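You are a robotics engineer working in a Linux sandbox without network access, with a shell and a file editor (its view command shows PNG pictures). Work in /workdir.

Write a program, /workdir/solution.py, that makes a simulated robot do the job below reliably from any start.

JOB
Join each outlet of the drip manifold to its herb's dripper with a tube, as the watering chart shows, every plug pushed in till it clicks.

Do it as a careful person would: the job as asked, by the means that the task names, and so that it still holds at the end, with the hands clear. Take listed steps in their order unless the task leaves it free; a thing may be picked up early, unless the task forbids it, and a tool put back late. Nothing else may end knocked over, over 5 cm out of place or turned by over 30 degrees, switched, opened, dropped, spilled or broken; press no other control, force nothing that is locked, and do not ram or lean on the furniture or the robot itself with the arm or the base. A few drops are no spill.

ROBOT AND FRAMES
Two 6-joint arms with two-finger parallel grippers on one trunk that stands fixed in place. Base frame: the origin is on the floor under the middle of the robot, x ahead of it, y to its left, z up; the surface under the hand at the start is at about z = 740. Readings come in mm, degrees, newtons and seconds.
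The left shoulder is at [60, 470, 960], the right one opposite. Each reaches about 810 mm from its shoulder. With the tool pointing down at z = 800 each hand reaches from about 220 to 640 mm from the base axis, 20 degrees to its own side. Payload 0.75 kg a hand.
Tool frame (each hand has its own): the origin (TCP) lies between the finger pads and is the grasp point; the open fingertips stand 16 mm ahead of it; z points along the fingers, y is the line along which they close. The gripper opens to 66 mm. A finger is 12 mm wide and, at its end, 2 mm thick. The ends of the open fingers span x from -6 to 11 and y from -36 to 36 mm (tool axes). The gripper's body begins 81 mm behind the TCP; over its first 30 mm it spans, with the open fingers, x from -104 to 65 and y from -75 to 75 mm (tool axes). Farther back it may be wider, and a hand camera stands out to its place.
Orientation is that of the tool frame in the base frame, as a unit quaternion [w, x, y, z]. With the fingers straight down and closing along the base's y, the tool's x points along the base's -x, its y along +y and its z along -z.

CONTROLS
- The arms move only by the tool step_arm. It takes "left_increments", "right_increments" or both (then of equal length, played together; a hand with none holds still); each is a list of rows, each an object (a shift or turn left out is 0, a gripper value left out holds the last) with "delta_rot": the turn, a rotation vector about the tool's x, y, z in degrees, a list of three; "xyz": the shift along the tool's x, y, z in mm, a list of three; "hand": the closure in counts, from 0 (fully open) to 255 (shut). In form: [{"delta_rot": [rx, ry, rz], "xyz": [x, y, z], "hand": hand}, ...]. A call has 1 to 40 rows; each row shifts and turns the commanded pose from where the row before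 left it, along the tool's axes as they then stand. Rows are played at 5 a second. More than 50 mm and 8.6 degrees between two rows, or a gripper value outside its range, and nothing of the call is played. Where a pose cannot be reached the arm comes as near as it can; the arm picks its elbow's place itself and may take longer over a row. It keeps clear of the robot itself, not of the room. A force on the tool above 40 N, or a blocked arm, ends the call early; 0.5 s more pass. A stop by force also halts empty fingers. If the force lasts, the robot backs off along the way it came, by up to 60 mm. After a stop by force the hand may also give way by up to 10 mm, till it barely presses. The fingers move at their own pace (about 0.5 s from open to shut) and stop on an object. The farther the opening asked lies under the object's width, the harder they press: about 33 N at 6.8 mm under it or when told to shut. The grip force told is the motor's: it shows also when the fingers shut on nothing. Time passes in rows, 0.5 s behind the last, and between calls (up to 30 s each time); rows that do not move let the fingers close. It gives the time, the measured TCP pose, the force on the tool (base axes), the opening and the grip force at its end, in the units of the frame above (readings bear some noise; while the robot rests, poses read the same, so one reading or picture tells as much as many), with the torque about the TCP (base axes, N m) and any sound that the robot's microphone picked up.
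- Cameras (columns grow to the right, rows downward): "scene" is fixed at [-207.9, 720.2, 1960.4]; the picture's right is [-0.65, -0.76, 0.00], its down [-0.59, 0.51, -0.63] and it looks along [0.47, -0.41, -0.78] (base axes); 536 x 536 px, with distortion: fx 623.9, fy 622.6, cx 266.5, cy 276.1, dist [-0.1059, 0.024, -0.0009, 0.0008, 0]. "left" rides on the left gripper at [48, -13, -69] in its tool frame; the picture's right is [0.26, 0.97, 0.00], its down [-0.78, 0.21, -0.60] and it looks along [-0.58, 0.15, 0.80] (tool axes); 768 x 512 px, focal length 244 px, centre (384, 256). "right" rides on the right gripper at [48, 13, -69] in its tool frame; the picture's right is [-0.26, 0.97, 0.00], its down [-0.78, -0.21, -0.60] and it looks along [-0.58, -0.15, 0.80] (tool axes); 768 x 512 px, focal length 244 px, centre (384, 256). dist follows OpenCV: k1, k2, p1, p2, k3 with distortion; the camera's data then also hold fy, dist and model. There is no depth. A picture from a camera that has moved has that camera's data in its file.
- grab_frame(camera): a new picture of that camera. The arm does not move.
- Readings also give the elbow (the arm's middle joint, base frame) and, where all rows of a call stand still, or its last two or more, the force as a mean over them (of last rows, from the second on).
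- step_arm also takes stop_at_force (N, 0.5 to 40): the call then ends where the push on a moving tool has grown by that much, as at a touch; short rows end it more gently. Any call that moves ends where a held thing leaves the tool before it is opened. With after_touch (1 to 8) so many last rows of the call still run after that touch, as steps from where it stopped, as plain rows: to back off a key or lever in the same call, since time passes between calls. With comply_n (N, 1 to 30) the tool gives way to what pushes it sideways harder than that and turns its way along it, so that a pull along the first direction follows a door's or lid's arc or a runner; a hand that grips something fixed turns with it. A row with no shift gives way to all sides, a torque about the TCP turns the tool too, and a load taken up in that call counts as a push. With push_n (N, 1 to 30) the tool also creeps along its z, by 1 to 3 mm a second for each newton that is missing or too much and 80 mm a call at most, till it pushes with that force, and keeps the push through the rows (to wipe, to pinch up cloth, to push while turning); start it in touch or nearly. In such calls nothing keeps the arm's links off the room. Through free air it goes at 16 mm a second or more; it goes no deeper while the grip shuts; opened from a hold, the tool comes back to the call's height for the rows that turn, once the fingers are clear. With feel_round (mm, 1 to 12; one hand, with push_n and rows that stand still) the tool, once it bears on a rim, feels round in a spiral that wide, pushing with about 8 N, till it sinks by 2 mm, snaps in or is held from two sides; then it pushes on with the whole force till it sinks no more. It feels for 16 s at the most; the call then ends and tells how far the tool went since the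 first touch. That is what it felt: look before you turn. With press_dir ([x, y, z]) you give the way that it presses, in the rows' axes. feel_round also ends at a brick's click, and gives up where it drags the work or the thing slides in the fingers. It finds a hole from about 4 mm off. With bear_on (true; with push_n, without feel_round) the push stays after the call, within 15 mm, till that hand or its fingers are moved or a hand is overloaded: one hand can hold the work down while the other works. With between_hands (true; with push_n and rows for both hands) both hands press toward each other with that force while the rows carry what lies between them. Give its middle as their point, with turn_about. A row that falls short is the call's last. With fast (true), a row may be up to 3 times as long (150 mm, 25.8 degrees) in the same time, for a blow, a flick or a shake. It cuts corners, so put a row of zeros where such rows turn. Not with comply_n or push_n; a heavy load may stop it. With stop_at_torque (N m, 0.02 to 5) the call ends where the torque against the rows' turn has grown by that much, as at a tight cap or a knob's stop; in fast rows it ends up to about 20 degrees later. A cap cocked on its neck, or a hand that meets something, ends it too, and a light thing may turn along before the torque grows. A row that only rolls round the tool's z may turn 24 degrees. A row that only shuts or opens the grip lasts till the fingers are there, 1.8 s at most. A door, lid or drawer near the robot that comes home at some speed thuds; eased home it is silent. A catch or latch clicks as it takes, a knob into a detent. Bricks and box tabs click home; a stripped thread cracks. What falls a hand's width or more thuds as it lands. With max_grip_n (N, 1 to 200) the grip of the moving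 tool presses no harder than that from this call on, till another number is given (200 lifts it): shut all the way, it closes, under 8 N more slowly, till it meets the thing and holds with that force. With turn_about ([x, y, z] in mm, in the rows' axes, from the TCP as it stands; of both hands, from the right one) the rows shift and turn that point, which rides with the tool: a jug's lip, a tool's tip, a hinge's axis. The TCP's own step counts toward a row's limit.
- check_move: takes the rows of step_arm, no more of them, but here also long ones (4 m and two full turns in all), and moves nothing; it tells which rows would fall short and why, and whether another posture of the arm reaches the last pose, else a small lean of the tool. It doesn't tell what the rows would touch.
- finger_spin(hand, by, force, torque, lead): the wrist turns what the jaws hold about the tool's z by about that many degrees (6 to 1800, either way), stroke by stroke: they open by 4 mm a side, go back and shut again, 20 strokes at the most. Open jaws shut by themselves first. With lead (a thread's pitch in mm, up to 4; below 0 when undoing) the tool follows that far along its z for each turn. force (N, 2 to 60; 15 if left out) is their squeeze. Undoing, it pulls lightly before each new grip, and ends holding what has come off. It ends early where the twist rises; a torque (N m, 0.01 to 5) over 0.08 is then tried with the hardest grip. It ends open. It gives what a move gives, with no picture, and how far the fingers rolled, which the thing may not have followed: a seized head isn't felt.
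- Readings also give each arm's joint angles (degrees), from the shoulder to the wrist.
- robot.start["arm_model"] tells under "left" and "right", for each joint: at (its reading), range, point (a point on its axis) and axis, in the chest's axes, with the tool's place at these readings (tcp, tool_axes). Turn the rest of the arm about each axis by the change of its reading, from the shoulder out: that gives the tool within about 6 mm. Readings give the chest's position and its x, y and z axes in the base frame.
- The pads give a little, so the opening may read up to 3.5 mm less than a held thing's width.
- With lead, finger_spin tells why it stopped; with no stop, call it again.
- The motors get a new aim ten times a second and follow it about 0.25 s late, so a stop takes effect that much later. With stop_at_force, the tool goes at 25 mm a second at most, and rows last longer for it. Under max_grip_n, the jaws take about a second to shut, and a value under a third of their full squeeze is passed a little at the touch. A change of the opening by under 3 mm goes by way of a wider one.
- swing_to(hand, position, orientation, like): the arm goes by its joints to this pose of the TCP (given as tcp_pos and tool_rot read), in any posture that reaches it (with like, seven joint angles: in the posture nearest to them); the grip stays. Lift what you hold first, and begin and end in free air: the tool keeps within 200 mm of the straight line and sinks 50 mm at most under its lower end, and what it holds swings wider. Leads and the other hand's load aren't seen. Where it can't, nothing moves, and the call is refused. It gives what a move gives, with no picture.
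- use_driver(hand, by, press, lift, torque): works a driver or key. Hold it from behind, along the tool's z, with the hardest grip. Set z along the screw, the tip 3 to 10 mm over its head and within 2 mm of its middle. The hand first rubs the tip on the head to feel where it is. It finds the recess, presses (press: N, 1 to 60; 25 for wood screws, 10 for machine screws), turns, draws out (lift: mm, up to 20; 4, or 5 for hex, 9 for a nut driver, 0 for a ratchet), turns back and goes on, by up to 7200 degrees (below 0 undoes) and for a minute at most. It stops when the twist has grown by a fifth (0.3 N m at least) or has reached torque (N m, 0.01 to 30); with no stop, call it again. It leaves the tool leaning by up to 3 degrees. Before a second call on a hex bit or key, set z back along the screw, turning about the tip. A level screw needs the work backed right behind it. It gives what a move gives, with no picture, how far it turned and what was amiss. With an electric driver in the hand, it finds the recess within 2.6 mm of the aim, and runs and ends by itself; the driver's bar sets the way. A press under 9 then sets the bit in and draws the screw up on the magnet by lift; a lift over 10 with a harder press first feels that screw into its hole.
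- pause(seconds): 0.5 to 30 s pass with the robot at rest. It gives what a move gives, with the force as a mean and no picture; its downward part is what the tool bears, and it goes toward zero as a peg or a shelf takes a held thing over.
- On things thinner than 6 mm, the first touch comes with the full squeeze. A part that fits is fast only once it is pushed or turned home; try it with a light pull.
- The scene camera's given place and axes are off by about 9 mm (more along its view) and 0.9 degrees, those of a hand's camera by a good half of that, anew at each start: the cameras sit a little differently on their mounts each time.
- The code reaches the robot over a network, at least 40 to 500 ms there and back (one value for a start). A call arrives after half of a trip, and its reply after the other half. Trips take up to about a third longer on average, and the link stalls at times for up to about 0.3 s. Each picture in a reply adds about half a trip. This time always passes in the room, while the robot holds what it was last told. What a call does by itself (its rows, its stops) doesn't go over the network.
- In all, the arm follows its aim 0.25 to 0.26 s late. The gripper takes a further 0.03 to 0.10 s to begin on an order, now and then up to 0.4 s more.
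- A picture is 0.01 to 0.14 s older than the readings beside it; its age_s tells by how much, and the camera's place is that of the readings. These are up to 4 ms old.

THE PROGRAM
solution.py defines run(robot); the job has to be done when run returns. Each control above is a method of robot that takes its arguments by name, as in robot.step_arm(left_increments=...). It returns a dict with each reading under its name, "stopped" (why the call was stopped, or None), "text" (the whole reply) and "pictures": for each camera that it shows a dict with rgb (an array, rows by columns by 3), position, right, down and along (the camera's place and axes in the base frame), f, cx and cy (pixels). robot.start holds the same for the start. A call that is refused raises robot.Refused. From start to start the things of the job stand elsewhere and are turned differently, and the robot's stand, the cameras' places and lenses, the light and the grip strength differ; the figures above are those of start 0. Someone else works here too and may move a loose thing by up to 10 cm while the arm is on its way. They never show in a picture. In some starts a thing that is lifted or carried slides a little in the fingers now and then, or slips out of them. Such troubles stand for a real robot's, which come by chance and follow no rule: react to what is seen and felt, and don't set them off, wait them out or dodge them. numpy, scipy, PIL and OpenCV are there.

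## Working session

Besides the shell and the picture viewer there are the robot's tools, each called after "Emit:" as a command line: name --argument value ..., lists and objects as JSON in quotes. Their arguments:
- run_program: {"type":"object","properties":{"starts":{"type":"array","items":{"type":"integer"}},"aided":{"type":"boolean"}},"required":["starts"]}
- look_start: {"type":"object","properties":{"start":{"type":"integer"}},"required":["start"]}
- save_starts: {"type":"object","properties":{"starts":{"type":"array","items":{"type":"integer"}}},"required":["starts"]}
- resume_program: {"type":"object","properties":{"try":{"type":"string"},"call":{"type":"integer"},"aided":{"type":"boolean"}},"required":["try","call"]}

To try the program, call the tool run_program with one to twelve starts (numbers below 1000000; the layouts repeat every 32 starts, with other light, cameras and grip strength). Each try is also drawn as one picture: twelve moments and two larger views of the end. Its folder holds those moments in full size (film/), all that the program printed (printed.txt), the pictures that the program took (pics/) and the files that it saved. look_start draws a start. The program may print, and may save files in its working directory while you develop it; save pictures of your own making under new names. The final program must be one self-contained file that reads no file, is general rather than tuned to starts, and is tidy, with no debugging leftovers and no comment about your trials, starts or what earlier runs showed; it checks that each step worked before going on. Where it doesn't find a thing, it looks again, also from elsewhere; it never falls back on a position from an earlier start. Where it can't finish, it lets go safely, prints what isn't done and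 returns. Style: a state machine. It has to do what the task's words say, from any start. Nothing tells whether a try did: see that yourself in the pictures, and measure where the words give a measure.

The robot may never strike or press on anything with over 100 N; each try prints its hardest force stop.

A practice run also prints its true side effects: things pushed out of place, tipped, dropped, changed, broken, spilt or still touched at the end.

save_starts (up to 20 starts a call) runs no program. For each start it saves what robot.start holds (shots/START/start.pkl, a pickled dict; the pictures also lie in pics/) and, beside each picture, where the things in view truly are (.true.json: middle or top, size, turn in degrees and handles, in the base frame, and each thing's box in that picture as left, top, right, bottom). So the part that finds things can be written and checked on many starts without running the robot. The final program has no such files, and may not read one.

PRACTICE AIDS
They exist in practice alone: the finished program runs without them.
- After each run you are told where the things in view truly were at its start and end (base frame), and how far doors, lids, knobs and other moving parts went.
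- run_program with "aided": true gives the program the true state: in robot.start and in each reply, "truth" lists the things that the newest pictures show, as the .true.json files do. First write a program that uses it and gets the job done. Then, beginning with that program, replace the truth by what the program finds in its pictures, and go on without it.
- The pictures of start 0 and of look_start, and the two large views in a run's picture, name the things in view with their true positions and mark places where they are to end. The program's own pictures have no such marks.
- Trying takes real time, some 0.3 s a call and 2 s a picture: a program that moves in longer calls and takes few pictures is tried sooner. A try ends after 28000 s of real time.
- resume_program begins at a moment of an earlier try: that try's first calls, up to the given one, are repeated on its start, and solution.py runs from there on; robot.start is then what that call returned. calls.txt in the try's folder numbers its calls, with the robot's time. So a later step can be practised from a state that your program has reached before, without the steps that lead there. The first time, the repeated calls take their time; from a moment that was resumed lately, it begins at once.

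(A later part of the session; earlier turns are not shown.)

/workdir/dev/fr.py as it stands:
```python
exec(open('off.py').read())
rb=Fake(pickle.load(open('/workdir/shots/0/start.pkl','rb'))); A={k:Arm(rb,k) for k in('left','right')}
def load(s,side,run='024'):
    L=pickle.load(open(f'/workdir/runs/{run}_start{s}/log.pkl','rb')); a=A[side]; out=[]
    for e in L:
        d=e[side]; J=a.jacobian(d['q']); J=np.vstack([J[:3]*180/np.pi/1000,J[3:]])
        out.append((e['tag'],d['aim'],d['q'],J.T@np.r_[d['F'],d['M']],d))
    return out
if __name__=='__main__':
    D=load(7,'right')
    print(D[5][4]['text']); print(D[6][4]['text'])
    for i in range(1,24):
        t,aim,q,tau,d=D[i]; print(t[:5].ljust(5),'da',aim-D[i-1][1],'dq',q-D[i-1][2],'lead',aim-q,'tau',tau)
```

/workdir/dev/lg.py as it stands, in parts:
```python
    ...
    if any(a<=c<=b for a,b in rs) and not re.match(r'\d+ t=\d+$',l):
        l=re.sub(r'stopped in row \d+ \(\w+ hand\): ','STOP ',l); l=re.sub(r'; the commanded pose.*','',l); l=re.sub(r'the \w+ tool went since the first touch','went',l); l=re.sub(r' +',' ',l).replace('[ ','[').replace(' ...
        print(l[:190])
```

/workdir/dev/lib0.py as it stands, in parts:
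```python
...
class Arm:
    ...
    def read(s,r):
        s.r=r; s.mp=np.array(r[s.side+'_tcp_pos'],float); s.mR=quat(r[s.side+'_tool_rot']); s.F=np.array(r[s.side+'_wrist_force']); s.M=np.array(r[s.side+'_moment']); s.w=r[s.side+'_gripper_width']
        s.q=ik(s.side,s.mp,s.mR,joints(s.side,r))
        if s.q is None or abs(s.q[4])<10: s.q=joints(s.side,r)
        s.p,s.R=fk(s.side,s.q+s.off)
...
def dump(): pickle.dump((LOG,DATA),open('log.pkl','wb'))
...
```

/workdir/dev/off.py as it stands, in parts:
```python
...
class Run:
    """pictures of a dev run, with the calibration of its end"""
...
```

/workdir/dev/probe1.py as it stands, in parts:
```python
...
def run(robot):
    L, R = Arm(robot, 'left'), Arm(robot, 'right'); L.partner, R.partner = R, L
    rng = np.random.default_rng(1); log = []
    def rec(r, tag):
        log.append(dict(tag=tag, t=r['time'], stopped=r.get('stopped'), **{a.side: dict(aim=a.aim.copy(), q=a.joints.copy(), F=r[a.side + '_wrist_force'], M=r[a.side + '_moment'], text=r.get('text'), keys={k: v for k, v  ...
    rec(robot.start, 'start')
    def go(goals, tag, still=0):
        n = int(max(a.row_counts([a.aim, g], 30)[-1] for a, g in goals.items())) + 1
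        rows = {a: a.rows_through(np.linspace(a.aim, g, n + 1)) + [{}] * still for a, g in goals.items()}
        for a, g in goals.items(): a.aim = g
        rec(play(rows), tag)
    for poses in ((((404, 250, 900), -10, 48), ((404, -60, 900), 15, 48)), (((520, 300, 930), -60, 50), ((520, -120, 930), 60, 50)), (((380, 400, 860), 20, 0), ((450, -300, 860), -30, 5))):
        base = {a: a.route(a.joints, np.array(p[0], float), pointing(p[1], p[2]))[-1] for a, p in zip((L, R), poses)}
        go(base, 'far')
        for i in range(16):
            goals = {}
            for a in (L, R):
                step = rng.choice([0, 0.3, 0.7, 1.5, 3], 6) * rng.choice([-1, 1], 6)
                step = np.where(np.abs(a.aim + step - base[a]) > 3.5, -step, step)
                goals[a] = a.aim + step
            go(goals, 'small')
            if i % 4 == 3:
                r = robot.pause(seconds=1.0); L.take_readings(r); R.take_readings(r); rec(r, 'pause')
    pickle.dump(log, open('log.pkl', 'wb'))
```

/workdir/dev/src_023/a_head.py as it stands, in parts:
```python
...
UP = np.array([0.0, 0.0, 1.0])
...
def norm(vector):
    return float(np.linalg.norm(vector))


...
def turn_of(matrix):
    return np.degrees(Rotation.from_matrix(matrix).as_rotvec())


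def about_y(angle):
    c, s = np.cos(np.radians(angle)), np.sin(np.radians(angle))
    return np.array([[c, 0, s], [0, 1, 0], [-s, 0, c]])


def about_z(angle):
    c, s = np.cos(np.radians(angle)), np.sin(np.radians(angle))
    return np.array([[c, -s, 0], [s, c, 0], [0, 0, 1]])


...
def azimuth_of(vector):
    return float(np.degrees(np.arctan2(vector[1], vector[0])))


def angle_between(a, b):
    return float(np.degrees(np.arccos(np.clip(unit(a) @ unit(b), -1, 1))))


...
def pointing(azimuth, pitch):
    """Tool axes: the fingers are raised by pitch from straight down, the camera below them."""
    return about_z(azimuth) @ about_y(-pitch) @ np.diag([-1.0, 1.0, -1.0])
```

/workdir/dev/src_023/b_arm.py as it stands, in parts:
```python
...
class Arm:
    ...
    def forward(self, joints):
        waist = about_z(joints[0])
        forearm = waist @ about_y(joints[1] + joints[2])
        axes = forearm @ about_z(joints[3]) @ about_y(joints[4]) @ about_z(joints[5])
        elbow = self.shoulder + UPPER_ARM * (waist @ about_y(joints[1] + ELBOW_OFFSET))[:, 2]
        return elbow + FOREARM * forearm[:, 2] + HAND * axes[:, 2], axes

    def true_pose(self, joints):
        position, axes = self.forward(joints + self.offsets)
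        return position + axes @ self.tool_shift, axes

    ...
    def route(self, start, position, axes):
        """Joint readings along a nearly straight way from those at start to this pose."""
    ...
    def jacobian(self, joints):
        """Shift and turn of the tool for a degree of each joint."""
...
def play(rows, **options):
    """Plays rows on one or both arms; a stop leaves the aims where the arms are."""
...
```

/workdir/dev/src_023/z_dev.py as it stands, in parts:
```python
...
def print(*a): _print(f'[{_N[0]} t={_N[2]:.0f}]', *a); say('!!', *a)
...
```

```bash
cd /workdir/dev; cat > fr2.py <<'EOF'
exec(open('fr.py').read().split("if __name__")[0])
D=[load(s,side,'025') for s,side in ((7,'right'),(9,'right'),(7,'left'))]
for i in range(1,len(D[0])):
    print(D[0][i][0][:3],(D[0][i][1]-D[0][i-1][1])[0].round(1),*[np.round((d[i][1]-d[i][2])*100).astype(int) for d in D], D[0][i][4]['F'])
EOF
python fr2.py 2>&1 | sed 's/  */ /g'
```

```text
far 6.7 [ 18 -89 55 -32 -41 21] [-31 -83 34 -58 6 17] [-49 -58 59 22 -41 -43] [3.0, 4.3, -0.5]
ram 0.2 [ 27 -72 55 -26 -22 9] [ -6 -64 18 16 23 -39] [-32 -21 48 -47 -10 -5] [1.6, 3.7, -0.9]
ram 0.2 [ 26 -48 11 35 -1 -48] [ 13 -42 2 -12 29 -36] [ -8 -6 59 36 -2 -58] [1.5, 2.4, -2.1]
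ram 0.2 [ 25 -30 31 0 -14 -2] [ 27 -18 19 -33 -8 -3] [ 15 15 50 -60 -18 8] [1.3, 2.3, -1.4]
ram 0.2 [ 23 -4 22 32 2 -48] [ 29 -3 45 -39 -7 28] [ -5 39 48 -38 11 10] [1.6, 2.7, 0.3]
ram 0.2 [ 29 17 32 27 -7 -50] [ 20 23 36 -41 14 27] [ 9 29 52 -38 -35 42] [1.3, 1.6, -0.1]
ram 0.2 [ 35 38 -11 64 19 -70] [ 20 37 19 22 24 -31] [ 28 37 42 -48 -33 56] [1.3, 0.8, 0.2]
ram 0.2 [ 23 54 13 42 -6 -52] [ 22 57 12 24 23 -28] [-3 54 49 -3 19 -6] [0.3, -0.4, 1.5]
ram 0.2 [ 27 52 29 -16 -25 -5] [ 38 57 32 -31 39 -19] [12 34 44 8 -4 -5] [-0.3, -0.8, 1.0]
ram 0.2 [ 38 76 -7 65 26 -62] [ 37 53 17 -55 12 14] [ 17 43 52 -4 3 -18] [0.0, -0.6, 1.4]
ram 0.2 [30 46 21 7 -2 -1] [ 33 53 40 -16 5 14] [ 20 40 44 -26 -9 4] [-0.5, -1.9, 2.0]
ram 0.2 [ 33 70 5 55 23 -48] [ 34 62 30 -45 0 23] [ 32 30 50 -50 -24 58] [0.7, 0.1, 1.9]
ram 0.2 [36 53 31 -5 -3 -9] [ 28 59 16 24 17 -15] [ 12 32 41 -94 4 70] [-1.4, -1.3, 0.9]
ram -0.2 [ 19 36 2 -1 -9 -17] [ 4 39 -11 -25 12 -25] [-15 13 19 -24 -20 -22] [0.8, 0.1, 0.4]
ram -0.2 [ -5 11 -12 -27 -28 -23] [-10 22 -35 -13 11 -24] [-38 -9 1 -61 -16 32] [-1.6, -2.6, -0.4]
ram -0.2 [-21 -5 -12 -37 -31 3] [-29 -3 -15 -68 -10 12] [-51 -30 -18 -7 -30 -1] [-1.1, -2.0, -1.2]
ram -0.2 [-24 -24 -28 -42 2 6] [-36 -21 -24 -20 -16 12] [-17 -52 -14 38 -57 -28] [-0.7, -1.8, -0.8]
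ram -0.2 [-41 -50 -14 -49 -28 6] [-33 -48 -17 -31 -24 -3] [-36 -57 -30 30 -29 -59] [-1.1, -1.4, -1.2]
ram -0.2 [-48 -62 -33 -22 -38 -28] [-39 -60 -1 -24 -24 2] [-42 -69 -29 0 -28 -30] [-0.2, -0.8, -2.3]
ram -0.2 [-22 -79 -31 -22 7 -22] [-35 -77 -18 -62 -15 -15] [-23 -61 -18 79 -29 -68] [0.1, 1.0, -2.7]
ram -0.2 [-41 -93 -16 -2 -30 -27] [-34 -83 -33 -47 1 -14] [-30 -68 -32 -13 -42 -32] [0.7, 0.8, -2.8]
ram -0.2 [-25 -94 -12 -58 -24 22] [-49 -98 -24 -60 -22 -6] [-45 -65 -48 -49 -12 -8] [0.0, 0.8, -1.6]
ram -0.2 [-28 -84 -39 8 -11 -20] [-27 -83 -41 -9 26 -20] [-50 -61 -39 5 -18 -18] [1.8, 1.6, -2.1]
ram -0.2 [-30 -91 -28 -30 -23 -6] [-40 -95 -46 -50 -2 -42] [-20 -63 -26 13 -34 -28] [0.5, 1.0, -3.6]
ram -0.2 [-46 -79 -42 30 -28 -54] [-43 -97 -32 -44 -8 -15] [-43 -69 -8 70 -28 -67] [0.1, 1.7, -2.2]
ram -0.2 [-37 -90 -37 -5 -23 -32] [-34 -84 -26 -96 -7 17] [-25 -55 -26 -11 -34 -8] [0.0, -0.1, -3.2]
ram -0.2 [-33 -88 -26 -56 -21 8] [-35 -83 -53 -35 15 -23] [-41 -73 -25 -5 -35 -24] [-1.1, 0.0, -2.6]
ram 0.0 [-31 -86 -20 -64 -23 19] [-29 -78 -46 -31 18 -30] [-47 -68 -25 -12 -20 -29] [-0.5, 0.0, -2.3]
ram 0.0 [-33 -89 -8 -73 -35 9] [-28 -76 -43 -35 16 -23] [-44 -63 -25 -3 -21 -38] [-0.1, 1.5, -2.3]
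ram 0.0 [-30 -87 -6 -74 -30 24] [-28 -74 -38 -41 10 -26] [-40 -62 -22 -8 -29 -32] [-0.2, 0.1, -2.0]
slo 2.0 [ 18 51 42 38 -15 -30] [ 23 83 -3 11 31 -29] [ 9 24 53 15 -13 -17] [0.1, 0.8, 2.3]
slo 2.0 [ 27 52 34 66 22 -38] [ 34 75 8 23 45 -19] [ 8 40 60 6 10 -4] [0.6, -0.1, 1.0]
slo -2.0 [-41 -87 -22 15 -15 -31] [-38 -96 -24 -27 -20 -58] [-59 -52 -48 -50 -10 -5] [0.4, 1.7, -2.2]
slo 2.0 [ 33 60 26 46 27 -31] [28 51 42 -3 17 10] [ 7 51 27 -109 20 104] [1.0, 0.3, 0.6]
slo -2.0 [-28 -96 -28 -37 5 -41] [-41 -88 -43 -38 -25 -57] [-55 -66 -47 -61 -5 3] [-0.8, 1.4, -2.4]
slo -2.0 [-28 -94 -49 7 -2 -71] [-46 -97 -40 -24 -25 -51] [-18 -93 -19 21 -59 -44] [0.1, 0.1, -3.0]
slo 2.0 [ 39 53 39 0 23 -10] [ 15 54 20 16 19 -37] [ 12 28 55 -10 2 -24] [0.1, 0.3, 1.2]
slo -2.0 [ -47 -103 -21 -27 -49 -22] [ -9 -79 -67 -26 43 -33] [ -45 -70 -53 -108 -28 48] [0.0, -0.2, -3.2]
```

```bash
cd /workdir/dev; cat > fr2.py <<'EOF'
exec(open('fr.py').read().split("if __name__")[0])
for s,side in ((7,'right'),(9,'right'),(7,'left'),(9,'left')):
    D=load(s,side,'025'); a=A[side]
    E=np.array([np.r_[a.forward(d[1])[0]-a.forward(d[2])[0],turn_of(a.forward(d[1])[1]@a.forward(d[2])[1].T)] for d in D])
    print(s,side,'up',E[8:14].mean(0),E[8:14].std(0),'down',E[21:28].mean(0),E[21:28].std(0))
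    print('   slow up',E[[31,32,34,37]].mean(0),E[[31,32,34,37]].std(0),'down',E[[33,35,36,38]].mean(0),E[[33,35,36,38]].std(0))
print(E[21:31])
EOF
python fr2.py 2>&1 | sed 's/  */ /g'
```

```text
7 right up [-3.32 -0.03 -6.36 -0.79 0.45 0.35] [0.27 0.3 0.63 0.15 0.12 0.15] down [ 3.61 1.13 9.9 1.01 -0.63 0.02] [0.33 0.33 0.5 0.03 0.17 0.08]
 slow up [-3.74 -1.8 -7.09 -0.96 0.57 0.15] [0.21 0.54 0.28 0.09 0.14 0.14] down [ 3.87 1.02 10.43 0.87 -0.68 0.1 ] [0.23 0.43 1.09 0.17 0.18 0.16]
9 right up [-2.85 -0.63 -6.05 -0.9 0.2 0.32] [0.37 0.6 0.62 0.18 0.18 0.17] down [ 4.75 0.77 10.98 0.82 -0.96 0.01] [0.45 0.26 0.69 0.07 0.12 0.15]
 slow up [-2.51 -1.52 -6.63 -1.02 0.32 0.12] [0.59 0.57 0.43 0.08 0.01 0.06] down [ 4.37 1.63 11.06 0.77 -0.88 0.23] [0.54 0.52 0.68 0.09 0.12 0.17]
7 left up [-2.37 3.53 -5.42 0.57 0.75 0.24] [0.24 0.5 0.45 0.1 0.12 0.12] down [ 0.06 -4.83 5.79 -0.99 -0.5 -0.39] [0.43 0.63 0.51 0.13 0.11 0.18]
 slow up [-2.64 3.4 -5.03 0.59 0.7 0.21] [0.26 0.48 0.38 0.22 0.11 0.15] down [ 0.14 -5.4 6.34 -1.13 -0.45 -0.24] [0.21 0.56 0.63 0.12 0.1 0.12]
9 left up [-2.23 4.6 -5.37 0.83 0.41 0.14] [0.22 0.42 0.61 0.04 0.06 0.13] down [ 1.07 -3.75 6.9 -0.81 -0.64 -0.21] [0.3 0.64 0.49 0.14 0.13 0.1 ]
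 slow up [-2.87 4.61 -5.18 0.83 0.62 0.17] [0.74 0.39 0.36 0.06 0.09 0.11] down [ 1.26 -3.87 6.17 -0.87 -0.65 -0.24] [0.29 0.89 0.95 0.14 0.05 0.08]
[[ 1.17 -3.08 5.91 -0.64 -0.54 -0.13]
 [ 0.87 -3.83 7.07 -0.72 -0.73 -0.31]
 [ 1.04 -4.39 6.95 -0.86 -0.71 -0.27]
 [ 1.17 -4.04 6.6 -0.9 -0.6 -0.18]
 [ 1.28 -3.49 6.89 -1.05 -0.46 -0.15]
 [ 1.48 -2.75 7.3 -0.61 -0.87 -0.08]
 [ 0.46 -4.69 7.55 -0.85 -0.57 -0.36]
 [ 0.76 -4.08 7.05 -0.75 -0.54 -0.31]
 [ 0.66 -3.77 6.75 -0.65 -0.55 -0.27]
 [ 0.56 -3.48 6.52 -0.65 -0.47 -0.28]]
```

```bash
cd /workdir/runs; for s in 3 5 2; do grep -B1 -h PUSH 023_start$s/out.txt | grep -v '^--' | paste - - | sed 's/  */ /g; s/the [a-z]* tool went since the first touch/went/; s/it sank and bears again, or is held from two sides/sank/' | cut -c1-330; done | head -44
```

```text
62 t=81 r5 [532 64 838] F=[-1 -1 1] w=12.5 went: [-0.9, -1.7, -7.0] heard: snap stopped in row 5 (right hand): sank; the commanded pose is now the measured one	 PUSH r d snap before [-0.9 0.3 0.7] after [ 0.1 -1.6 -10.3] [ 7.3 -0.2 7.2] 50 az 60
111 t=151 r5 [412 6 817] F=[-1 -2 1] w=10.5 went: [2.5, -0.8, -7.5] heard: snap stopped in row 5 (right hand): sank; the commanded pose is now the measured one	 PUSH r o snap before [1. 2.5 9.1] after [ 4.8 0.4 -12.6] [ 8.9 -0.2 6.5] 48 az -4
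155 t=220 r5 [530 -12 838] F=[ 0 -1 1] w=12.9 went: [-2.1, -4.0, -7.8] stopped in row 5 (right hand): sank; the commanded pose is now the measured one	 PUSH r d ---- before [0.3 0.2 3.7] after [-0.3 -1.5 -8.5] [ 5.8 -0.2 9.6] 49 az 60
167 t=244 r5 [535 -9 835] F=[-1 -3 3] w=12.9 went: [0.3, -1.8, -9.7] heard: snap stopped in row 5 (right hand): sank; the commanded pose is now the measured one	 PUSH r d snap before [-0.4 0.6 8.8] after [ 0.9 -1.5 -11.3] [ 3.9 -0.3 8.1] 39 az 61
196 t=284 r5 [412 106 816] F=[-2 -2 2] w=12.9 went: [-1.2, -0.3, -6.3] heard: snap stopped in row 5 (right hand): sank; the commanded pose is now the measured one	 PUSH r o snap before [ 0.5 -1. -1.7] after [ 1.3 0.1 -11.1] [ 8.4 -0.1 8.5] 46 az 16
235 t=344 r5 [530 -83 834] F=[-1 0 2] w=12.5 went: [0.7, -3.8, -10.2] heard: snap stopped in row 5 (right hand): sank; the commanded pose is now the measured one	 PUSH r d snap before [0.4 1.3 4.1] after [ 1.5 -1.3 -10.9] [ 5.4 -0.3 10. ] 51 az 61
268 t=388 r5 [408 40 818] F=[-2 -3 3] w=12.9 went: [1.9, -1.7, -8.1] heard: snap stopped in row 5 (right hand): sank; the commanded pose is now the measured one	 PUSH r o snap before [0.2 2.6 9.7] after [ 4.4 0.7 -11.5] [ 5.6 -0.3 10.1] 48 az -4
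305 t=439 l5 [540 127 842] F=[-3 2 3] w=12.9 went: [1.4, -1.3, -6.1] heard: snap stopped in row 5 (left hand): sank; the commanded pose is now the measured one	 PUSH l d snap before [-0.3 -0.6 0.8] after [ 4.1 0.6 -9.7] [4.8 0.3 7.2] 50 az -59
335 t=485 l5 [425 168 810] F=[0 0 0] w=12.9 went: [3.5, 1.5, -5.6] stopped in row 5 (left hand): sank; the commanded pose is now the measured one	 PUSH l o ---- before [ 1.3 -0.9 6.5] after [ 5.9 0.6 -6.7] [ 4. 0.4 10.5] 51 az -3
351 t=510 l5 [421 170 804] F=[-1 -1 1] w=12.9 went: [-1.9, 0.6, -9.0] heard: snap stopped in row 5 (left hand): sank; the commanded pose is now the measured one	 PUSH l o snap before [ 2.9 -0.5 6.3] after [ 1.8 0.6 -9.5] [3.6 0.5 9.7] 59 az -3
399 t=587 l5 [540 199 841] F=[-1 1 2] w=12.9 went: [0.5, -0.3, -6.5] heard: snap stopped in row 5 (left hand): sank; the commanded pose is now the measured one	 PUSH l d snap before [-0.1 -0.8 5.2] after [ 3.4 0.7 -10. ] [4.5 0.4 5.3] 50 az -59
429 t=635 l5 [416 67 806] F=[-2 0 2] w=12.9 went: [0.7, 0.5, -6.2] heard: snap stopped in row 5 (left hand): sank; the commanded pose is now the measured one	 PUSH l o snap before [1. 0.5 6.3] after [ 3. 1. -10.4] [4.9 0.8 9.8] 55 az -4
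500 t=727 l5 [539 271 843] F=[-2 1 2] w=12.5 went: [1.3, -1.2, -5.8] heard: snap stopped in row 5 (left hand): sank; the commanded pose is now the measured one	 PUSH l d snap before [ 1.5 -1.3 4.9] after [ 5.6 1.1 -10.2] [5.4 0.4 7.8] 51 az -59
533 t=772 l5 [426 135 806] F=[-1 0 2] w=10.9 went: [-0.9, 0.6, -9.5] heard: snap stopped in row 5 (left hand): sank; the commanded pose is now the measured one	 PUSH l o snap before [2.7 0.7 6.6] after [ 3.6 1.1 -10.6] [8.3 0.8 6.4] 56 az -4
65 t=82 r5 [501 101 845] F=[-3 -2 3] w=12.6 went: [-0.7, 2.5, -5.9] stopped in row 5 (right hand): sank; the commanded pose is now the measured one	 PUSH r d ---- before [-1.2 -1.5 5.1] after [ 4.1 0.3 -6.4] [ 5.4 -0.2 10.5] 48 az 59
74 t=97 r5 [500 99 840] F=[-3 -3 3] w=12.8 went: [0.1, -0.1, -7.8] heard: snap stopped in row 5 (right hand): sank; the commanded pose is now the measured one	 PUSH r d snap before [ 0.8 -0.5 5.9] after [ 2.2 -0.4 -10.6] [ 5.3 -0.1 9.6] 50 az 58
111 t=147 r5 [433 93 822] F=[-2 -4 1] w=12.8 went: [6.6, 0.0, -9.4] stopped in row 5 (right hand): sank; the commanded pose is now the measured one	 PUSH r o ---- before [ 2. 0.3 11.3] after [12.2 2.9 -9.8] [ 6. -0.7 8.8] 55 az 2
127 t=174 r5 [425 90 821] F=[-1 -4 1] w=12.6 went: [3.9, 0.4, -6.5] heard: snap stopped in row 5 (right hand): sank; the commanded pose is now the measured one	 PUSH r o snap before [ 1.4 -0. 9.4] after [ 6.1 -0.9 -9.9] [ 5.4 -0.7 8.3] 52 az 5
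183 t=250 r5 [498 26 837] F=[-2 -5 3] w=12.6 went: [-0.4, -0.8, -6.7] heard: snap stopped in row 5 (right hand): sank; the commanded pose is now the measured one	 PUSH r d snap before [-1.4 0.1 1.1] after [ 0. -0.3 -10.1] [ 6.3 -0.2 6.6] 49 az 59
200 t=287 l5 [408 169 795] F=[-1 1 2] w=12.8 went: [-15.2, -4.0, -17.8] stopped in row 5 (left hand): sank; the commanded pose is now the measured one	 PUSH l o ---- before [ 1.3 -1.1 5.8] after [-12.5 -6.3 -19.5] [4.8 0.1 9.9] 46 az 0
213 t=307 l5 [424 186 796] F=[-2 1 1] w=12.8 went: [-0.4, 1.7, -8.1] heard: snap stopped in row 5 (left hand): sank; the commanded pose is now the measured one	 PUSH l o snap before [ 1.6 -1.1 7.1] after [ 2.8 1.1 -10.8] [4.5 0.4 8.6] 73 az 3
250 t=359 r5 [495 -46 834] F=[-2 -2 4] w=12.6 went: [0.4, -0.3, -7.4] heard: snap stopped in row 5 (right hand): sank; the commanded pose is now the measured one	 PUSH r d snap before [-0.5 0.6 1.7] after [ 2.6 -0.9 -11. ] [ 7. -0.2 7.1] 49 az 58
283 t=405 r5 [433 117 821] F=[2 5 0] w=12.6 went: [7.1, 0.7, -9.1] stopped in row 5 (right hand): sank; the commanded pose is now the measured one	 PUSH r o ---- before [ 1. 2.1 11.1] after [10.1 1.1 -8.6] [ 8.2 -0.1 7.9] 48 az 22
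293 t=423 r5 [426 112 816] F=[-1 -1 2] w=12.8 went: [-3.7, -3.9, -9.7] heard: snap stopped in row 5 (right hand): sank; the commanded pose is now the measured one	 PUSH r o snap before [0.1 0.8 6.6] after [-1.6 0.6 -8.6] [ 7.7 -0.2 7.6] 42 az 32
330 t=475 l5 [522 176 840] F=[-4 4 3] w=12.8 went: [-0.5, 0.7, -8.2] heard: snap stopped in row 5 (left hand): sank; the commanded pose is now the measured one	 PUSH l d snap before [ 0.1 -0.3 4.5] after [ 2.2 -0.8 -11.7] [4.5 0.1 8.9] 50 az -61
360 t=517 l5 [432 258 814] F=[-4 3 5] w=12.6 went: [0.6, 1.4, -5.9] heard: snap stopped in row 5 (left hand): sank; the commanded pose is now the measured one	 PUSH l o snap before [1.1 1.2 5.7] after [ 3.6 1.6 -10.9] [7.4 0.4 8.1] 49 az 1
400 t=569 l5 [525 246 841] F=[-4 3 4] w=12.8 went: [1.1, -1.9, -6.6] heard: snap stopped in row 5 (left hand): sank; the commanded pose is now the measured one	 PUSH l d snap before [-0.5 -0.1 3.6] after [ 4.3 -0.7 -10.8] [3.9 0.1 7.9] 49 az -62
431 t=611 l5 [431 156 812] F=[-1 2 1] w=12.8 went: [1.8, 0.3, -5.5] heard: snap stopped in row 5 (left hand): sank; the commanded pose is now the measured one	 PUSH l o snap before [1.9 0.2 5.9] after [ 4.8 0.2 -11.1] [ 5.6 0.5 10.8] 50 az 3
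64 t=93 r5 [536 34 843] F=[-2 -4 3] w=12.8 went: [-3.0, -3.2, -10.1] heard: snap stopped in row 5 (right hand): sank; the commanded pose is now the measured one	 PUSH r d snap before [0.8 0.5 8. ] after [ 0.1 -0.3 -10.9] [ 5.7 -0.2 6.7] 51 az 59
99 t=150 r5 [424 -3 803] F=[0 0 1] w=12.5 went: [0.7, -1.9, -8.5] heard: snap stopped in row 5 (right hand): sank; the commanded pose is now the measured one	 PUSH r o snap before [0.3 2.2 8.8] after [ 3.2 0.8 -10.7] [ 4.8 -0.4 6.4] 51 az -1
137 t=222 r5 [534 -39 847] F=[4 4 8] w=12.5 went: [-2.5, -1.9, -6.6]	 PUSH r d ---- before [ 0.5 -0.6 4.3] after [-0.1 0. -8.8] [ 6.4 -0.3 7.3] 51 az 60
149 t=244 r5 [532 -30 841] F=[-2 -1 4] w=12.5 went: [-3.0, -1.6, -9.4] heard: snap stopped in row 5 (right hand): sank; the commanded pose is now the measured one	 PUSH r d snap before [ 0. -0.8 7.6] after [ 0.7 0. -10.7] [ 5.2 -0.5 4.8] 32 az 59
178 t=291 r5 [431 101 806] F=[ 0 -1 0] w=12.0 went: [0.3, -0.5, -6.5] heard: snap stopped in row 5 (right hand): sank; the commanded pose is now the measured one	 PUSH r o snap before [0.5 1.2 6.6] after [ 2.8 -0.1 -10.9] [ 8. -0.3 6.4] 53 az 19
228 t=370 r5 [ 532 -118 843] F=[-6 -4 5] w=12.5 went: [-2.0, -1.8, -9.6] heard: snap stopped in row 5 (right hand): sank; the commanded pose is now the measured one	 PUSH r d snap before [1.7 0. 7.9] after [ 1.7 0.3 -11.7] [ 3.1 -0.3 11.6] 57 az 59
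257 t=411 r5 [424 32 804] F=[-1 -4 -1] w=12.8 went: [1.0, 0.1, -6.7] heard: snap stopped in row 5 (right hand): sank; the commanded pose is now the measured one	 PUSH r o snap before [0.7 1.2 5.4] after [ 2.8 0.5 -11. ] [ 6. -0.3 7.4] 52 az -1
297 t=475 l5 [516 122 834] F=[-6 4 5] w=12.8 went: [-3.9, 1.9, -9.7] heard: snap stopped in row 5 (left hand): sank; the commanded pose is now the measured one	 PUSH l d snap before [0.4 0.1 6.4] after [ 1.7 -0.4 -9.1] [ 3.1 0.1 12.3] 48 az -60
325 t=523 l5 [416 174 819] F=[-2 0 3] w=12.8 went: [0.8, 0.8, -6.0] heard: snap stopped in row 5 (left hand): sank; the commanded pose is now the measured one	 PUSH l o snap before [1.1 0.2 5.7] after [ 4. 0.9 -10.1] [6.7 0.8 9.7] 55 az 0
449 t=703 l5 [520 188 830] F=[-2 2 2] w=12.5 went: [-2.1, 2.0, -7.7] heard: snap stopped in row 5 (left hand): sank; the commanded pose is now the measured one	 PUSH l d snap before [-0.6 -0.3 3.9] after [-0.2 -1.3 -9.5] [4.9 0.2 4.8] 48 az -60
477 t=749 l5 [414 76 815] F=[-2 1 2] w=12.5 went: [2.1, 0.2, -6.0] heard: snap stopped in row 5 (left hand): sank; the commanded pose is now the measured one	 PUSH l o snap before [0.3 1.3 2.2] after [ 3.6 0.7 -10.3] [4.7 0.5 7.4] 52 az 0
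```

```bash
cd /workdir/dev; cat > bias.py <<'EOF'
exec(open('off.py').read())
import re
G={}
for d in sorted(glob.glob(f'/workdir/runs/{sys.argv[1]}_start*')):
    R=Run(d.split('/')[-1]); L=open(d+'/out.txt').read().split('\n')
    allp=np.array([t['centre'] for e in R.log for t in e['truth'] or [] if t['name']=='tube plug' and t['tilt']<6 and 795<t['centre'][2]<834])
    for i,l in enumerate(L):
        if 'PUSH' in l:
            w=l.split(); k=max(j for j in range(i) if 'PIC' in L[j]); n=int(L[k].split()[2]); e=R.log[n]; a=getattr(R.job,e['side'])
            vec=lambda s:np.fromstring(re.findall(r'\[(.*?)\]',s)[0],sep=' ')
            mid=vec(L[k+1]); top=vec(L[k+2]); pitch=float(L[k+1].split('pitch')[1].split()[0]); pos,ax=a.true_pose(e['joints'])
            axis=ax@about_y(pitch)@UP; c=pos+ax@mid+axis
            T=[t for t in e['truth'] if t['name']=='tube plug']; t=min(T,key=lambda t:norm(t['centre']-c))
            s=allp[np.linalg.norm(allp-top-[0,0,11],axis=1)<8] if len(allp) else []
            if len(s)==0: continue
            s=np.median(s,0); h=about_z(azimuth_of(ax[:,2]))
            err=((np.array(t['centre'])-s)-(c-top-[0,0,11]))@h
            G.setdefault(w[1]+w[2],[]).append(np.r_[err,t['tilt'],angle_between(axis,-UP),(s-top)@h])
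            if w[3]!='snap': print(d[-7:],w[1],w[2],err,t['tilt'],angle_between(axis,-UP))
for k,v in sorted(G.items()): print(k,len(v),np.mean(v,0),np.std(v,0))
print(t)
EOF
python bias.py 023
```

```text
_start2 r d [-1.01  0.13  0.41] 2 0.5338758490857639
_start3 r d [ 1.74 -1.26 -1.16] 0 0.7599088242357875
_start3 l o [-1.48 -0.51  0.18] 4 0.5006032736449817
_start5 r d [ 2.76  0.12 -1.52] 2 0.18525087613785993
_start5 r o [-0.81  0.58 -1.95] 5 2.269778377336989
_start5 r o [ 0.32  1.01 -1.79] 2 0.7010964202915335
_start6 r o [ 0.63  0.26 -0.86] 3 1.9750287846015144
ld 5 [-0.9   0.13 -0.08  2.    0.92  1.57 -1.84 11.  ] [1.65 0.74 0.84 1.26 0.35 3.46 2.64 0.06]
lo 8 [  1.69 -17.24  -6.86   3.     1.61   1.07  -2.18  11.28] [ 5.23 28.87 12.63  2.83  2.09  3.51  1.55  0.78]
rd 32 [ 0.1  -0.14 -0.53  1.91  0.62 -0.88  1.29 10.99] [1.25 0.59 0.72 1.79 0.52 2.63 3.66 0.23]
ro 26 [-1.17  0.13 -0.39  3.15  1.13 -0.6   0.76 11.  ] [1.24 0.7  0.84 2.38 1.54 2.47 4.04 0.42]
{'name': 'tube plug', 'centre': [445.0, 24.0, 830.0], 'size': [14.0, 14.0, 42.0], 'yaw': 31.0, 'tilt': 3, 'foot_top_z': [808.0, 852.0]}
```

```bash
cd /workdir; python - <<'EOF'
s=open('dev/probe1.py').read()
i=s.index("    for poses in"); 
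s=s[:i]+'''    play({a: [{'hand': 255}] for a in (L, R)})
    for pitch in (30,):
      for z in (850, 790, 770, 755, 745, 735, 725, 715, 705, 725, 745, 790, 850):
        go({a: a.route(a.joints, np.array([325., y, z]), pointing(0, pitch))[-1] for a, y in ((L, 250), (R, -100))}, f'z{z}', 3)
    pickle.dump(log, open('log.pkl', 'wb'))
'''
open('dev/probe3.py','w').write(s)
EOF
cat dev/src/a_head.py dev/src/b_arm.py dev/src/c_picture.py dev/probe3.py > solution.py
```

```text
(no output)
```

Emit:
run_program --starts '[7]' --aided true

```text
start 7: the program ran to its end; ended at 23 s after 14 calls; force stops 6, the hardest at 55 N; side effects: none; picture: runs/026_start7/film.png
truly, at the start (base frame, mm): drip tube middle [548.0, 322.0, 743.0]; tube plug middle [456.0, 375.0, 747.0], turned -116.0 degrees; tube plug middle [439.0, 341.0, 747.0], turned -117.0 degrees; drip tube middle [579.0, 430.0, 743.0]; tube plug middle [475.0, 462.0, 747.0], turned -97.0 degrees; tube plug middle [470.0, 425.0, 747.0], turned -97.0 degrees; drip tube middle [416.0, 487.0, 743.0]; tube plug middle [318.0, 512.0, 747.0], turned -110.0 degrees; tube plug middle [305.0, 477.0, 747.0], turned -110.0 degrees; drip tube middle [438.0, -219.0, 743.0]; tube plug middle [335.0, -182.0, 747.0], turned -99.0 degrees; tube plug middle [329.0, -220.0, 747.0], turned -99.0 degrees; drip tube middle [476.0, -327.0, 743.0]; tube plug middle [369.0, -306.0, 747.0], turned -91.0 degrees; tube plug middle [368.0, -344.0, 747.0], turned -91.0 degrees; drip tube middle [608.0, -370.0, 743.0]
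truly, at the end (base frame, mm): drip tube middle [548.0, 322.0, 743.0]; tube plug middle [456.0, 375.0, 747.0], turned -116.0 degrees; tube plug middle [439.0, 341.0, 747.0], turned -117.0 degrees; drip tube middle [579.0, 430.0, 743.0]; tube plug middle [475.0, 462.0, 747.0], turned -97.0 degrees; tube plug middle [470.0, 425.0, 747.0], turned -97.0 degrees; drip tube middle [416.0, 487.0, 743.0]; tube plug middle [318.0, 512.0, 747.0], turned -110.0 degrees; tube plug middle [305.0, 477.0, 747.0], turned -110.0 degrees; drip tube middle [438.0, -219.0, 743.0]; tube plug middle [335.0, -182.0, 747.0], turned -99.0 degrees; tube plug middle [329.0, -220.0, 747.0], turned -99.0 degrees; drip tube middle [476.0, -327.0, 743.0]; tube plug middle [369.0, -306.0, 747.0], turned -91.0 degrees; tube plug middle [368.0, -344.0, 747.0], turned -91.0 degrees; drip tube middle [608.0, -370.0, 743.0]
```

```bash
cd /workdir/dev; cat > fr2.py <<'EOF'
exec(open('fr.py').read().split("if __name__")[0])
for side in ('left','right'):
  a=A[side]
  for t,aim,q,tau,d in load(7,side,'026')[1:]:
    F=np.array(d['keys'][side+'_mean force']); J=a.jacobian(q)[:3]*.0573
    print(t,a.forward(q)[0].round(1),'lead',(aim-q).round(1),'F',F.round(1),d['M'],'tau',(J.T@F).round(1))
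EOF
python fr2.py 2>&1 | sed 's/  */ /g'
```

```text
z850 [329.5 249.9 854.3] lead [-0.3 0.2 0.6 -0.3 -0.7 0.1] F [ 0.8 -0.6 1.4] [0.03, 0.04, -0.02] tau [ 0. -0.6 -0.7 0.2 -0.1 0. ]
z790 [330.3 247.7 794.9] lead [-0.2 0.4 0.6 -0.4 -0.4 0.1] F [ 0.7 -0.6 1.6] [0.06, -0.03, 0.02] tau [-0. -0.7 -0.7 0.1 0. 0. ]
z770 [329.4 248.6 773.9] lead [-0.2 0.3 0.4 -0.2 -0.5 -0.3] F [-0.4 0.1 1.6] [-0.02, -0.04, -0.01] tau [-0.1 -0.5 -0.1 0. 0.1 0. ]
z755 [329.2 249.3 761.4] lead [-0.2 0.9 0.1 0.4 -0.6 -0.5] F [-6.9 4.3 12.4] [0.09, 0.26, -0.03] tau [-0.4 -2.7 1.4 -0.2 0.6 0. ]
z745 [329.1 247. 761.7] lead [0. 0. 0. 0. 0. 0.] F [-19.4 13.3 36.2] [-0.06, 0.08, -0.06] tau [-0.8 -7.9 4. -0.7 2.1 0. ]
z735 [329.1 246.5 761.6] lead [0. 0. 0. 0. 0. 0.] F [-18.6 12.4 40.1] [-0.06, 0.09, -0.01] tau [-0.8 -9.5 2.8 -0.5 2.4 0. ]
Traceback (most recent call last):
 File "/workdir/dev/fr2.py", line 5, in <module>
 F=np.array(d['keys'][side+'_mean force']); J=a.jacobian(q)[:3]*.0573
 ~~~~~~~~~^^^^^^^^^^^^^^^^^^^^
KeyError: 'left_mean force'
```

```bash
cd /workdir; python - <<'EOF'
s=open('dev/probe1.py').read()
i=s.index("    for poses in"); 
s=s[:i]+'''    play({a: [{'hand': 255}] for a in (L, R)})
    for pitch, az in ((40, 0), (35, 50)):
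      def to(x, y, z, tag, still=3):
        go({a: a.route(a.joints, np.array([335. + x, y0 + y * a.sign, z]), pointing(-az * a.sign, pitch))[-1] for a, y0 in ((L, 250), (R, -110))}, tag, still)
      to(0, 0, 850, 'up', 0); to(0, 0, 780, 'up', 0); to(0, 0, 768, 'free')
      for x, y, z in [(0, 0, 762), (0, 0, 758), (0, 0, 755), (0, 0, 752), (0, 0, 750), (-2, 0, 749), (-4, 0, 748), (-6, 0, 747), (-8, 0, 746), (-8, 2, 746), (-8, 4, 746), (-8, 6, 746), (-10, 6, 744), (-7, 6, 746), (-7, 3, 747), (-4, 3, 750), (-2, 2, 755), (0, 0, 768)]:
        to(x, y, z, f'{x},{y},{z}')
      to(0, 0, 850, 'up', 0)
    pickle.dump(log, open('log.pkl', 'wb'))
'''
open('dev/probe3.py','w').write(s)
EOF
cat dev/src/a_head.py dev/src/b_arm.py dev/src/c_picture.py dev/probe3.py > solution.py
```

```text
(no output)
```

Emit:
run_program --starts '[7]' --aided true

```text
start 7: the program ran to its end; ended at 74 s after 45 calls; force stops 1, the hardest at 46 N; side effects: none; picture: runs/027_start7/film.png
truly, at the start (base frame, mm): drip tube middle [548.0, 322.0, 743.0]; tube plug middle [456.0, 375.0, 747.0], turned -116.0 degrees; tube plug middle [439.0, 341.0, 747.0], turned -117.0 degrees; drip tube middle [579.0, 430.0, 743.0]; tube plug middle [475.0, 462.0, 747.0], turned -97.0 degrees; tube plug middle [470.0, 425.0, 747.0], turned -97.0 degrees; drip tube middle [416.0, 487.0, 743.0]; tube plug middle [318.0, 512.0, 747.0], turned -110.0 degrees; tube plug middle [305.0, 477.0, 747.0], turned -110.0 degrees; drip tube middle [438.0, -219.0, 743.0]; tube plug middle [335.0, -182.0, 747.0], turned -99.0 degrees; tube plug middle [329.0, -220.0, 747.0], turned -99.0 degrees; drip tube middle [476.0, -327.0, 743.0]; tube plug middle [369.0, -306.0, 747.0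], turned -91.0 degrees; tube plug middle [368.0, -344.0, 747.0], turned -91.0 degrees; drip tube middle [608.0, -370.0, 743.0]
truly, at the end (base frame, mm): drip tube middle [548.0, 322.0, 743.0]; tube plug middle [456.0, 375.0, 747.0], turned -116.0 degrees; tube plug middle [439.0, 341.0, 747.0], turned -117.0 degrees; drip tube middle [579.0, 430.0, 743.0]; tube plug middle [475.0, 462.0, 747.0], turned -97.0 degrees; tube plug middle [470.0, 425.0, 747.0], turned -97.0 degrees; drip tube middle [416.0, 487.0, 743.0]; tube plug middle [318.0, 512.0, 747.0], turned -110.0 degrees; tube plug middle [305.0, 477.0, 747.0], turned -110.0 degrees; drip tube middle [438.0, -219.0, 743.0]; tube plug middle [335.0, -182.0, 747.0], turned -99.0 degrees; drip tube middle [476.0, -327.0, 743.0]; tube plug middle [368.0, -344.0, 747.0], turned -91.0 degrees; drip tube middle [608.0, -370.0, 743.0]; tube plug middle [500.0, -359.0, 747.0], turned -85.0 degrees; tube plug middle [503.0, -397.0, 747.0], turned -85.0 degrees
```

```bash
cd /workdir/dev; cat > fr2.py <<'EOF'
exec(open('fr.py').read().split("if __name__")[0])
for side in ('left','right'):
  a=A[side]
  for t,aim,q,tau,d in load(7,side,'027')[1:]:
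    if side+'_mean force' not in d['keys']: continue
    F=np.array(d['keys'][side+'_mean force']); J=a.jacobian(q)[:3]*.0573
    print(t,a.forward(q)[0].round(1),(aim-q).round(1),'F',F.round().astype(int),(J.T@F).round(1)[:5])
EOF
python fr2.py 2>&1 | sed 's/  */ /g; s/0\././g'
```

```text
free [339. 249.8 77.9] [-.3 .2 .4 .4 -.4 -.6] F [0 1 2] [ .2 -.6 -. -. .3]
0,0,762 [338.1 25.9 764.4] [-.4 .3 .2 .5 -.2 -1. ] F [-1 2 3] [ .3 -.5 .5 -.1 .3]
0,0,758 [338.1 251.1 762.5] [-.2 .6 .1 .8 -.6 -1. ] F [-6 4 10] [-.2 -2.1 1.2 -.3 .7]
0,0,755 [338.4 25.9 762.4] [-. 1.1 -. 1.4 -.9 -1.1] F [-13 7 21] [-.7 -4.4 2.6 -.6 1.4]
0,0,752 [338.5 25.9 762.3] [ .1 1.6 -.2 1.8 -1.2 -1.3] F [-18 11 31] [-.9 -6.8 3.6 -.8 2.2]
-2,0,749 [338.8 248.9 762.5] [-.1 2. -.3 .7 -1.2 -.4] F [-13 9 33] [-.3 -8.3 1.5 -.5 3. ]
-4,0,748 [338.8 249. 762.5] [-.5 2.2 -.2 .4 -1.1 -.2] F [-12 9 35] [-. -9. 1. -.4 3.4]
-6,0,747 [338.7 249.2 762.6] [-.7 2.3 -. .5 -1.1 -.4] F [-10 9 34] [ .3 -8.9 .5 -.3 3.5]
-8,0,746 [338.6 249.3 762.6] [-.9 2.3 .1 .5 -1.4 -.5] F [-8 9 34] [ .7 -9.3 .1 -.3 3.9]
-8,2,746 [338.6 249.4 762.7] [-.7 2.2 .3 .4 -1.5 -.3] F [-5 7 31] [ .9 -8.7 -.7 -.1 3.7]
-8,4,746 [338.6 249.4 762.7] [-.5 2.2 .4 .3 -1.5 -.3] F [-5 6 31] [ .4 -9.1 -1.3 .1 3.7]
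-8,6,746 [338.5 249.4 762.7] [-.3 2.1 .6 .3 -1.5 -.4] F [-4 4 30] [ .2 -9. -2.1 .3 3.5]
-10,6,744 [338.5 249.6 762.8] [-.7 2.5 .5 -.1 -1.5 -.2] F [-3 4 30] [ .5 -9.2 -2.4 .3 3.7]
-7,6,746 [338.4 249.5 762.7] [-.1 2.1 .3 -.4 -1.8 .4] F [-4 3 27] [-. -8.1 -1.8 .2 3.1]
-7,3,747 [338.4 249.4 762.7] [-.4 2. .1 -.5 -1.8 .1] F [-5 5 27] [ .2 -7.9 -1. .1 3.1]
-4,3,750 [338.4 249.4 762.7] [ . 1.5 .1 -.2 -1.6 .2] F [-3 4 22] [ .4 -6.3 -1. .1 2.6]
-2,2,755 [338.6 249.7 762.6] [-.2 .9 .1 -.6 -.8 .3] F [ 1 1 11] [ .3 -3.6 -1.5 .2 1.5]
0,0,768 [334.5 251.7 764. ] [-.2 -.7 .1 -.1 .1 .5] F [ 1 -1 -4] [-.2 .9 -.1 . -.4]
free [334.7 25.4 769.4] [-.1 .3 -.2 -.3 .2 .4] F [0 0 2] [-. -.8 -.4 -. -.3]
0,0,762 [333.8 25.9 763. ] [-.1 .3 -.4 -. .1 .3] F [-1 0 2] [-.1 -.7 -.2 . -.2]
0,0,758 [332.9 251.1 758.5] [-.1 .2 -.5 -.2 .3 .4] F [-1 1 2] [-. -.5 .3 . -. ]
0,0,755 [332.8 252. 755.2] [-.1 .3 -.5 -.3 -. .6] F [-1 1 2] [ . -.5 .3 . -. ]
0,0,752 [333.2 251.7 755. ] [-.1 .8 -.6 -.3 -.1 .5] F [-7 6 15] [ .2 -3.2 1.7 .1 -.2]
0,0,750 [333.4 251.7 754.8] [-.2 1.2 -.8 -.4 .1 .5] F [-12 11 25] [ .4 -5.5 3. .1 -.3]
-2,0,749 [333.3 251.7 754.8] [-.5 1.2 -.7 -.7 .3 .6] F [-12 11 26] [ .4 -5.8 2.8 .1 -.5]
-4,0,748 [333.1 251.8 754.8] [-.6 1.4 -.6 -.6 .2 .5] F [-12 11 26] [ .4 -5.9 2.6 .1 -.6]
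-6,0,747 [333. 251.8 754.8] [-.8 1.4 -.5 -.6 .3 .6] F [-11 11 27] [ .6 -6.3 2.3 .1 -.7]
-8,0,746 [332.9 251.8 754.7] [-1. 1.5 -.4 -.5 .5 .5] F [-9 10 26] [ .8 -6.2 1.7 -. -.8]
-8,2,746 [332.8 251.8 754.8] [-.6 1.4 -.2 -.1 .5 .5] F [-7 10 24] [ 1. -6.1 1.1 -.1 -.9]
-8,4,746 [332.7 251.7 754.8] [-.3 1.3 -.1 -.1 .7 .5] F [-6 6 21] [ .4 -5.4 .3 -. -1.1]
-8,6,746 [332.5 251.6 754.8] [.1 1.2 .1 .2 .6 .5] F [-4 4 18] [ .3 -5. -.3 -. -1.2]
-10,6,744 [332.4 251.7 754.7] [-.3 1.5 .2 -.3 .7 .5] F [-5 5 21] [ .4 -6. -.5 -.1 -1.5]
-7,6,746 [332.3 251.6 754.8] [-.1 1.1 -.2 -.2 1.4 . ] F [-4 2 16] [-.3 -4.6 -.5 .1 -1.2]
-7,3,747 [332.4 251.6 754.7] [-.6 1. -.3 -.5 1.2 .1] F [-4 4 16] [ .1 -4.3 -. . -1. ]
-4,3,750 [332.6 251.5 754.8] [-.1 .7 -.3 .1 .9 -. ] F [-4 3 12] [-.1 -3.3 .1 .1 -.7]
-2,2,755 [332.6 251.4 755. ] [-.1 -.2 -.2 -.1 .7 . ] F [ 0 -1 1] [-.2 -.6 -.5 . -.3]
0,0,768 [332.4 252.8 764. ] [-.3 -.6 -.3 -.3 .3 . ] F [ 0 0 -4] [-.1 1.3 .6 . .4]
free [ 337.8 -108.2 774.3] [ .2 .7 .2 -.2 -.2 .3] F [ 0 -1 2] [-.1 -.7 -.2 -.1 .2]
0,0,762 [ 337.3 -109.7 767.2] [ .2 .7 -. -. -.2 .2] F [-1 -2 2] [-.3 -.6 .2 . .4]
0,0,758 [ 337. -11.2 763.1] [ .2 .7 -.1 -.1 -.2 .2] F [-1 -2 2] [-.3 -.4 .5 .1 .4]
0,0,755 [ 337.4 -11.1 759.8] [ .2 .6 -.1 .1 -.2 .2] F [-1 -2 2] [-.3 -.5 .5 .1 .4]
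0,0,752 [ 337. -11.1 756.5] [ .2 .6 -.1 -.1 -.1 .3] F [-1 -3 3] [-.4 -.6 .7 .1 .6]
-2,0,749 [ 336.8 -108.7 756.5] [ .3 .9 -. .1 -.1 .2] F [-1 -2 6] [-.1 -2.1 -.5 -.2 .6]
-4,0,748 [ 336.8 -108.6 756.5] [ .6 1. .2 .1 -.1 .5] F [ 0 -2 7] [-.5 -2.8 -.9 -.3 .8]
-6,0,747 [ 336.7 -108.6 756.5] [ .8 1. .4 . -.3 .8] F [ 1 -1 7] [-.6 -3. -1.3 -.4 .8]
-8,0,746 [ 336.6 -108.6 756.5] [ 1. 1.1 .4 .3 -.2 .8] F [ 2 -1 8] [-1.1 -3.4 -1.7 -.6 1. ]
-8,2,746 [ 336.5 -108.7 756.5] [ .8 .9 .8 .2 -.6 .7] F [1 0 9] [-.4 -4. -2. -.7 .9]
-8,4,746 [ 336.4 -108.8 756.4] [ .6 .7 1. .5 -.7 .6] F [3 3 8] [-.2 -4.3 -3.2 -1. .5]
-8,6,746 [ 336.3 -108.8 756.4] [ .6 .6 1.2 .7 -.5 .6] F [5 5 7] [-.3 -4.4 -4.1 -1.2 .3]
-10,6,744 [ 336.3 -108.9 756.2] [ .8 .8 1.3 .8 -.5 .6] F [5 5 8] [-.2 -4.6 -4.2 -1.2 .3]
-7,6,746 [ 336.3 -108.9 756.2] [ .4 .6 1. 1.1 -.5 .1] F [5 3 6] [-.8 -3.8 -3.3 -1. .5]
-7,3,747 [ 336.1 -109. 756.3] [ .6 .8 .6 .8 -.4 .1] F [4 0 7] [-1.2 -3.3 -2.1 -.7 .9]
-4,3,750 [ 336.1 -109. 756.4] [ .2 .4 .5 .8 -.4 .1] F [3 2 5] [-.5 -2.9 -2.2 -.7 .5]
-2,2,755 [ 335.4 -109.4 756.5] [ .1 -.1 .4 .6 -.1 .1] F [2 2 2] [-.4 -1.5 -1.4 -.4 .2]
0,0,768 [ 333.7 -11.9 761.8] [-.1 -.9 .2 -.2 .1 .2] F [ 1 2 -3] [ .2 1. -.1 . -.4]
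free [ 334.7 -109.3 77.5] [ . .4 -.1 1.5 -.2 -1.5] F [-1 -1 2] [ . -.5 -. -. -. ]
0,0,762 [ 334.3 -109.7 764.8] [-. .5 -.2 1.1 -.2 -1.1] F [-1 -1 2] [ .2 -.8 -.1 -. -. ]
0,0,758 [ 334.2 -11. 761.4] [ . .7 -.2 1.1 -.4 -1.1] F [-2 -3 5] [-. -1.5 .4 . . ]
0,0,755 [ 334.5 -109.6 761.3] [ .1 1.1 -.4 1.4 -.5 -1.3] F [-6 -7 12] [ .2 -3.8 .7 -. . ]
0,0,752 [ 334.9 -109.3 761.1] [ .1 1.6 -.4 1.3 -.8 -1.1] F [-10 -12 22] [ .2 -6.6 1.3 . .1]
0,0,750 [ 335.4 -108.9 761. ] [ .1 1.8 -.5 1.1 -.6 -1. ] F [-11 -14 25] [ . -7.8 1.4 . -. ]
-2,0,749 [ 336. -108.6 761. ] [ .4 1.8 -.2 1.5 -.8 -1.2] F [-11 -14 25] [-.1 -8. 1.2 . -.1]
-4,0,748 [ 336. -108.6 761. ] [ .6 1.9 -.1 1.3 -.6 -1.5] F [ -9 -14 24] [-.7 -7.8 .9 .1 -.3]
-6,0,747 [ 336. -108.7 761. ] [ .7 1.9 -. 1. -.5 -1.2] F [ -8 -14 25] [-.9 -8.2 .7 .1 -.5]
-8,0,746 [ 336. -108.7 761. ] [ .9 2. .1 .7 -.5 -1. ] F [ -8 -14 25] [-1.2 -8.4 .5 .1 -.6]
-8,2,746 [ 335.8 -108.7 761.1] [ .7 1.8 .3 .5 -.3 -.5] F [ -6 -12 23] [-.9 -8. -.2 .1 -.8]
-8,4,746 [ 335.6 -108.8 761.1] [ .5 1.7 .4 .7 .1 -.7] F [-5 -9 22] [-.5 -7.8 -1. . -1. ]
-8,6,746 [ 335.5 -108.8 761.2] [ .4 1.5 .6 .6 .2 -.7] F [-3 -6 19] [-.5 -7.2 -1.9 . -1.3]
-10,6,744 [ 335.2 -108.8 761.2] [ .6 1.8 .6 1. .3 -.7] F [-3 -6 20] [-.6 -7.6 -2.2 . -1.4]
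-7,6,746 [ 335.1 -108.8 761.3] [ .2 1.6 .3 1.1 .8 -1. ] F [-3 -5 18] [-.3 -6.8 -1.9 . -1.2]
-7,3,747 [ 335.3 -108.7 761.3] [ .5 1.6 . 1.2 .6 -1.4] F [-5 -9 20] [-.6 -7.2 -.9 . -.9]
-4,3,750 [ 335.3 -108.6 761.3] [ .2 1.3 . 1.3 .4 -1.3] F [-5 -7 17] [-.2 -6.1 -.8 . -.7]
-2,2,755 [ 335.3 -108.4 761.4] [ . .6 .1 1.4 .4 -1.7] F [-2 -4 10] [-.5 -3.7 -.5 . -.5]
0,0,768 [ 332.4 -111.4 762. ] [-. -.7 . 1.9 -.2 -2.2] F [ 1 1 -3] [ .1 1.1 .2 -. .1]
```

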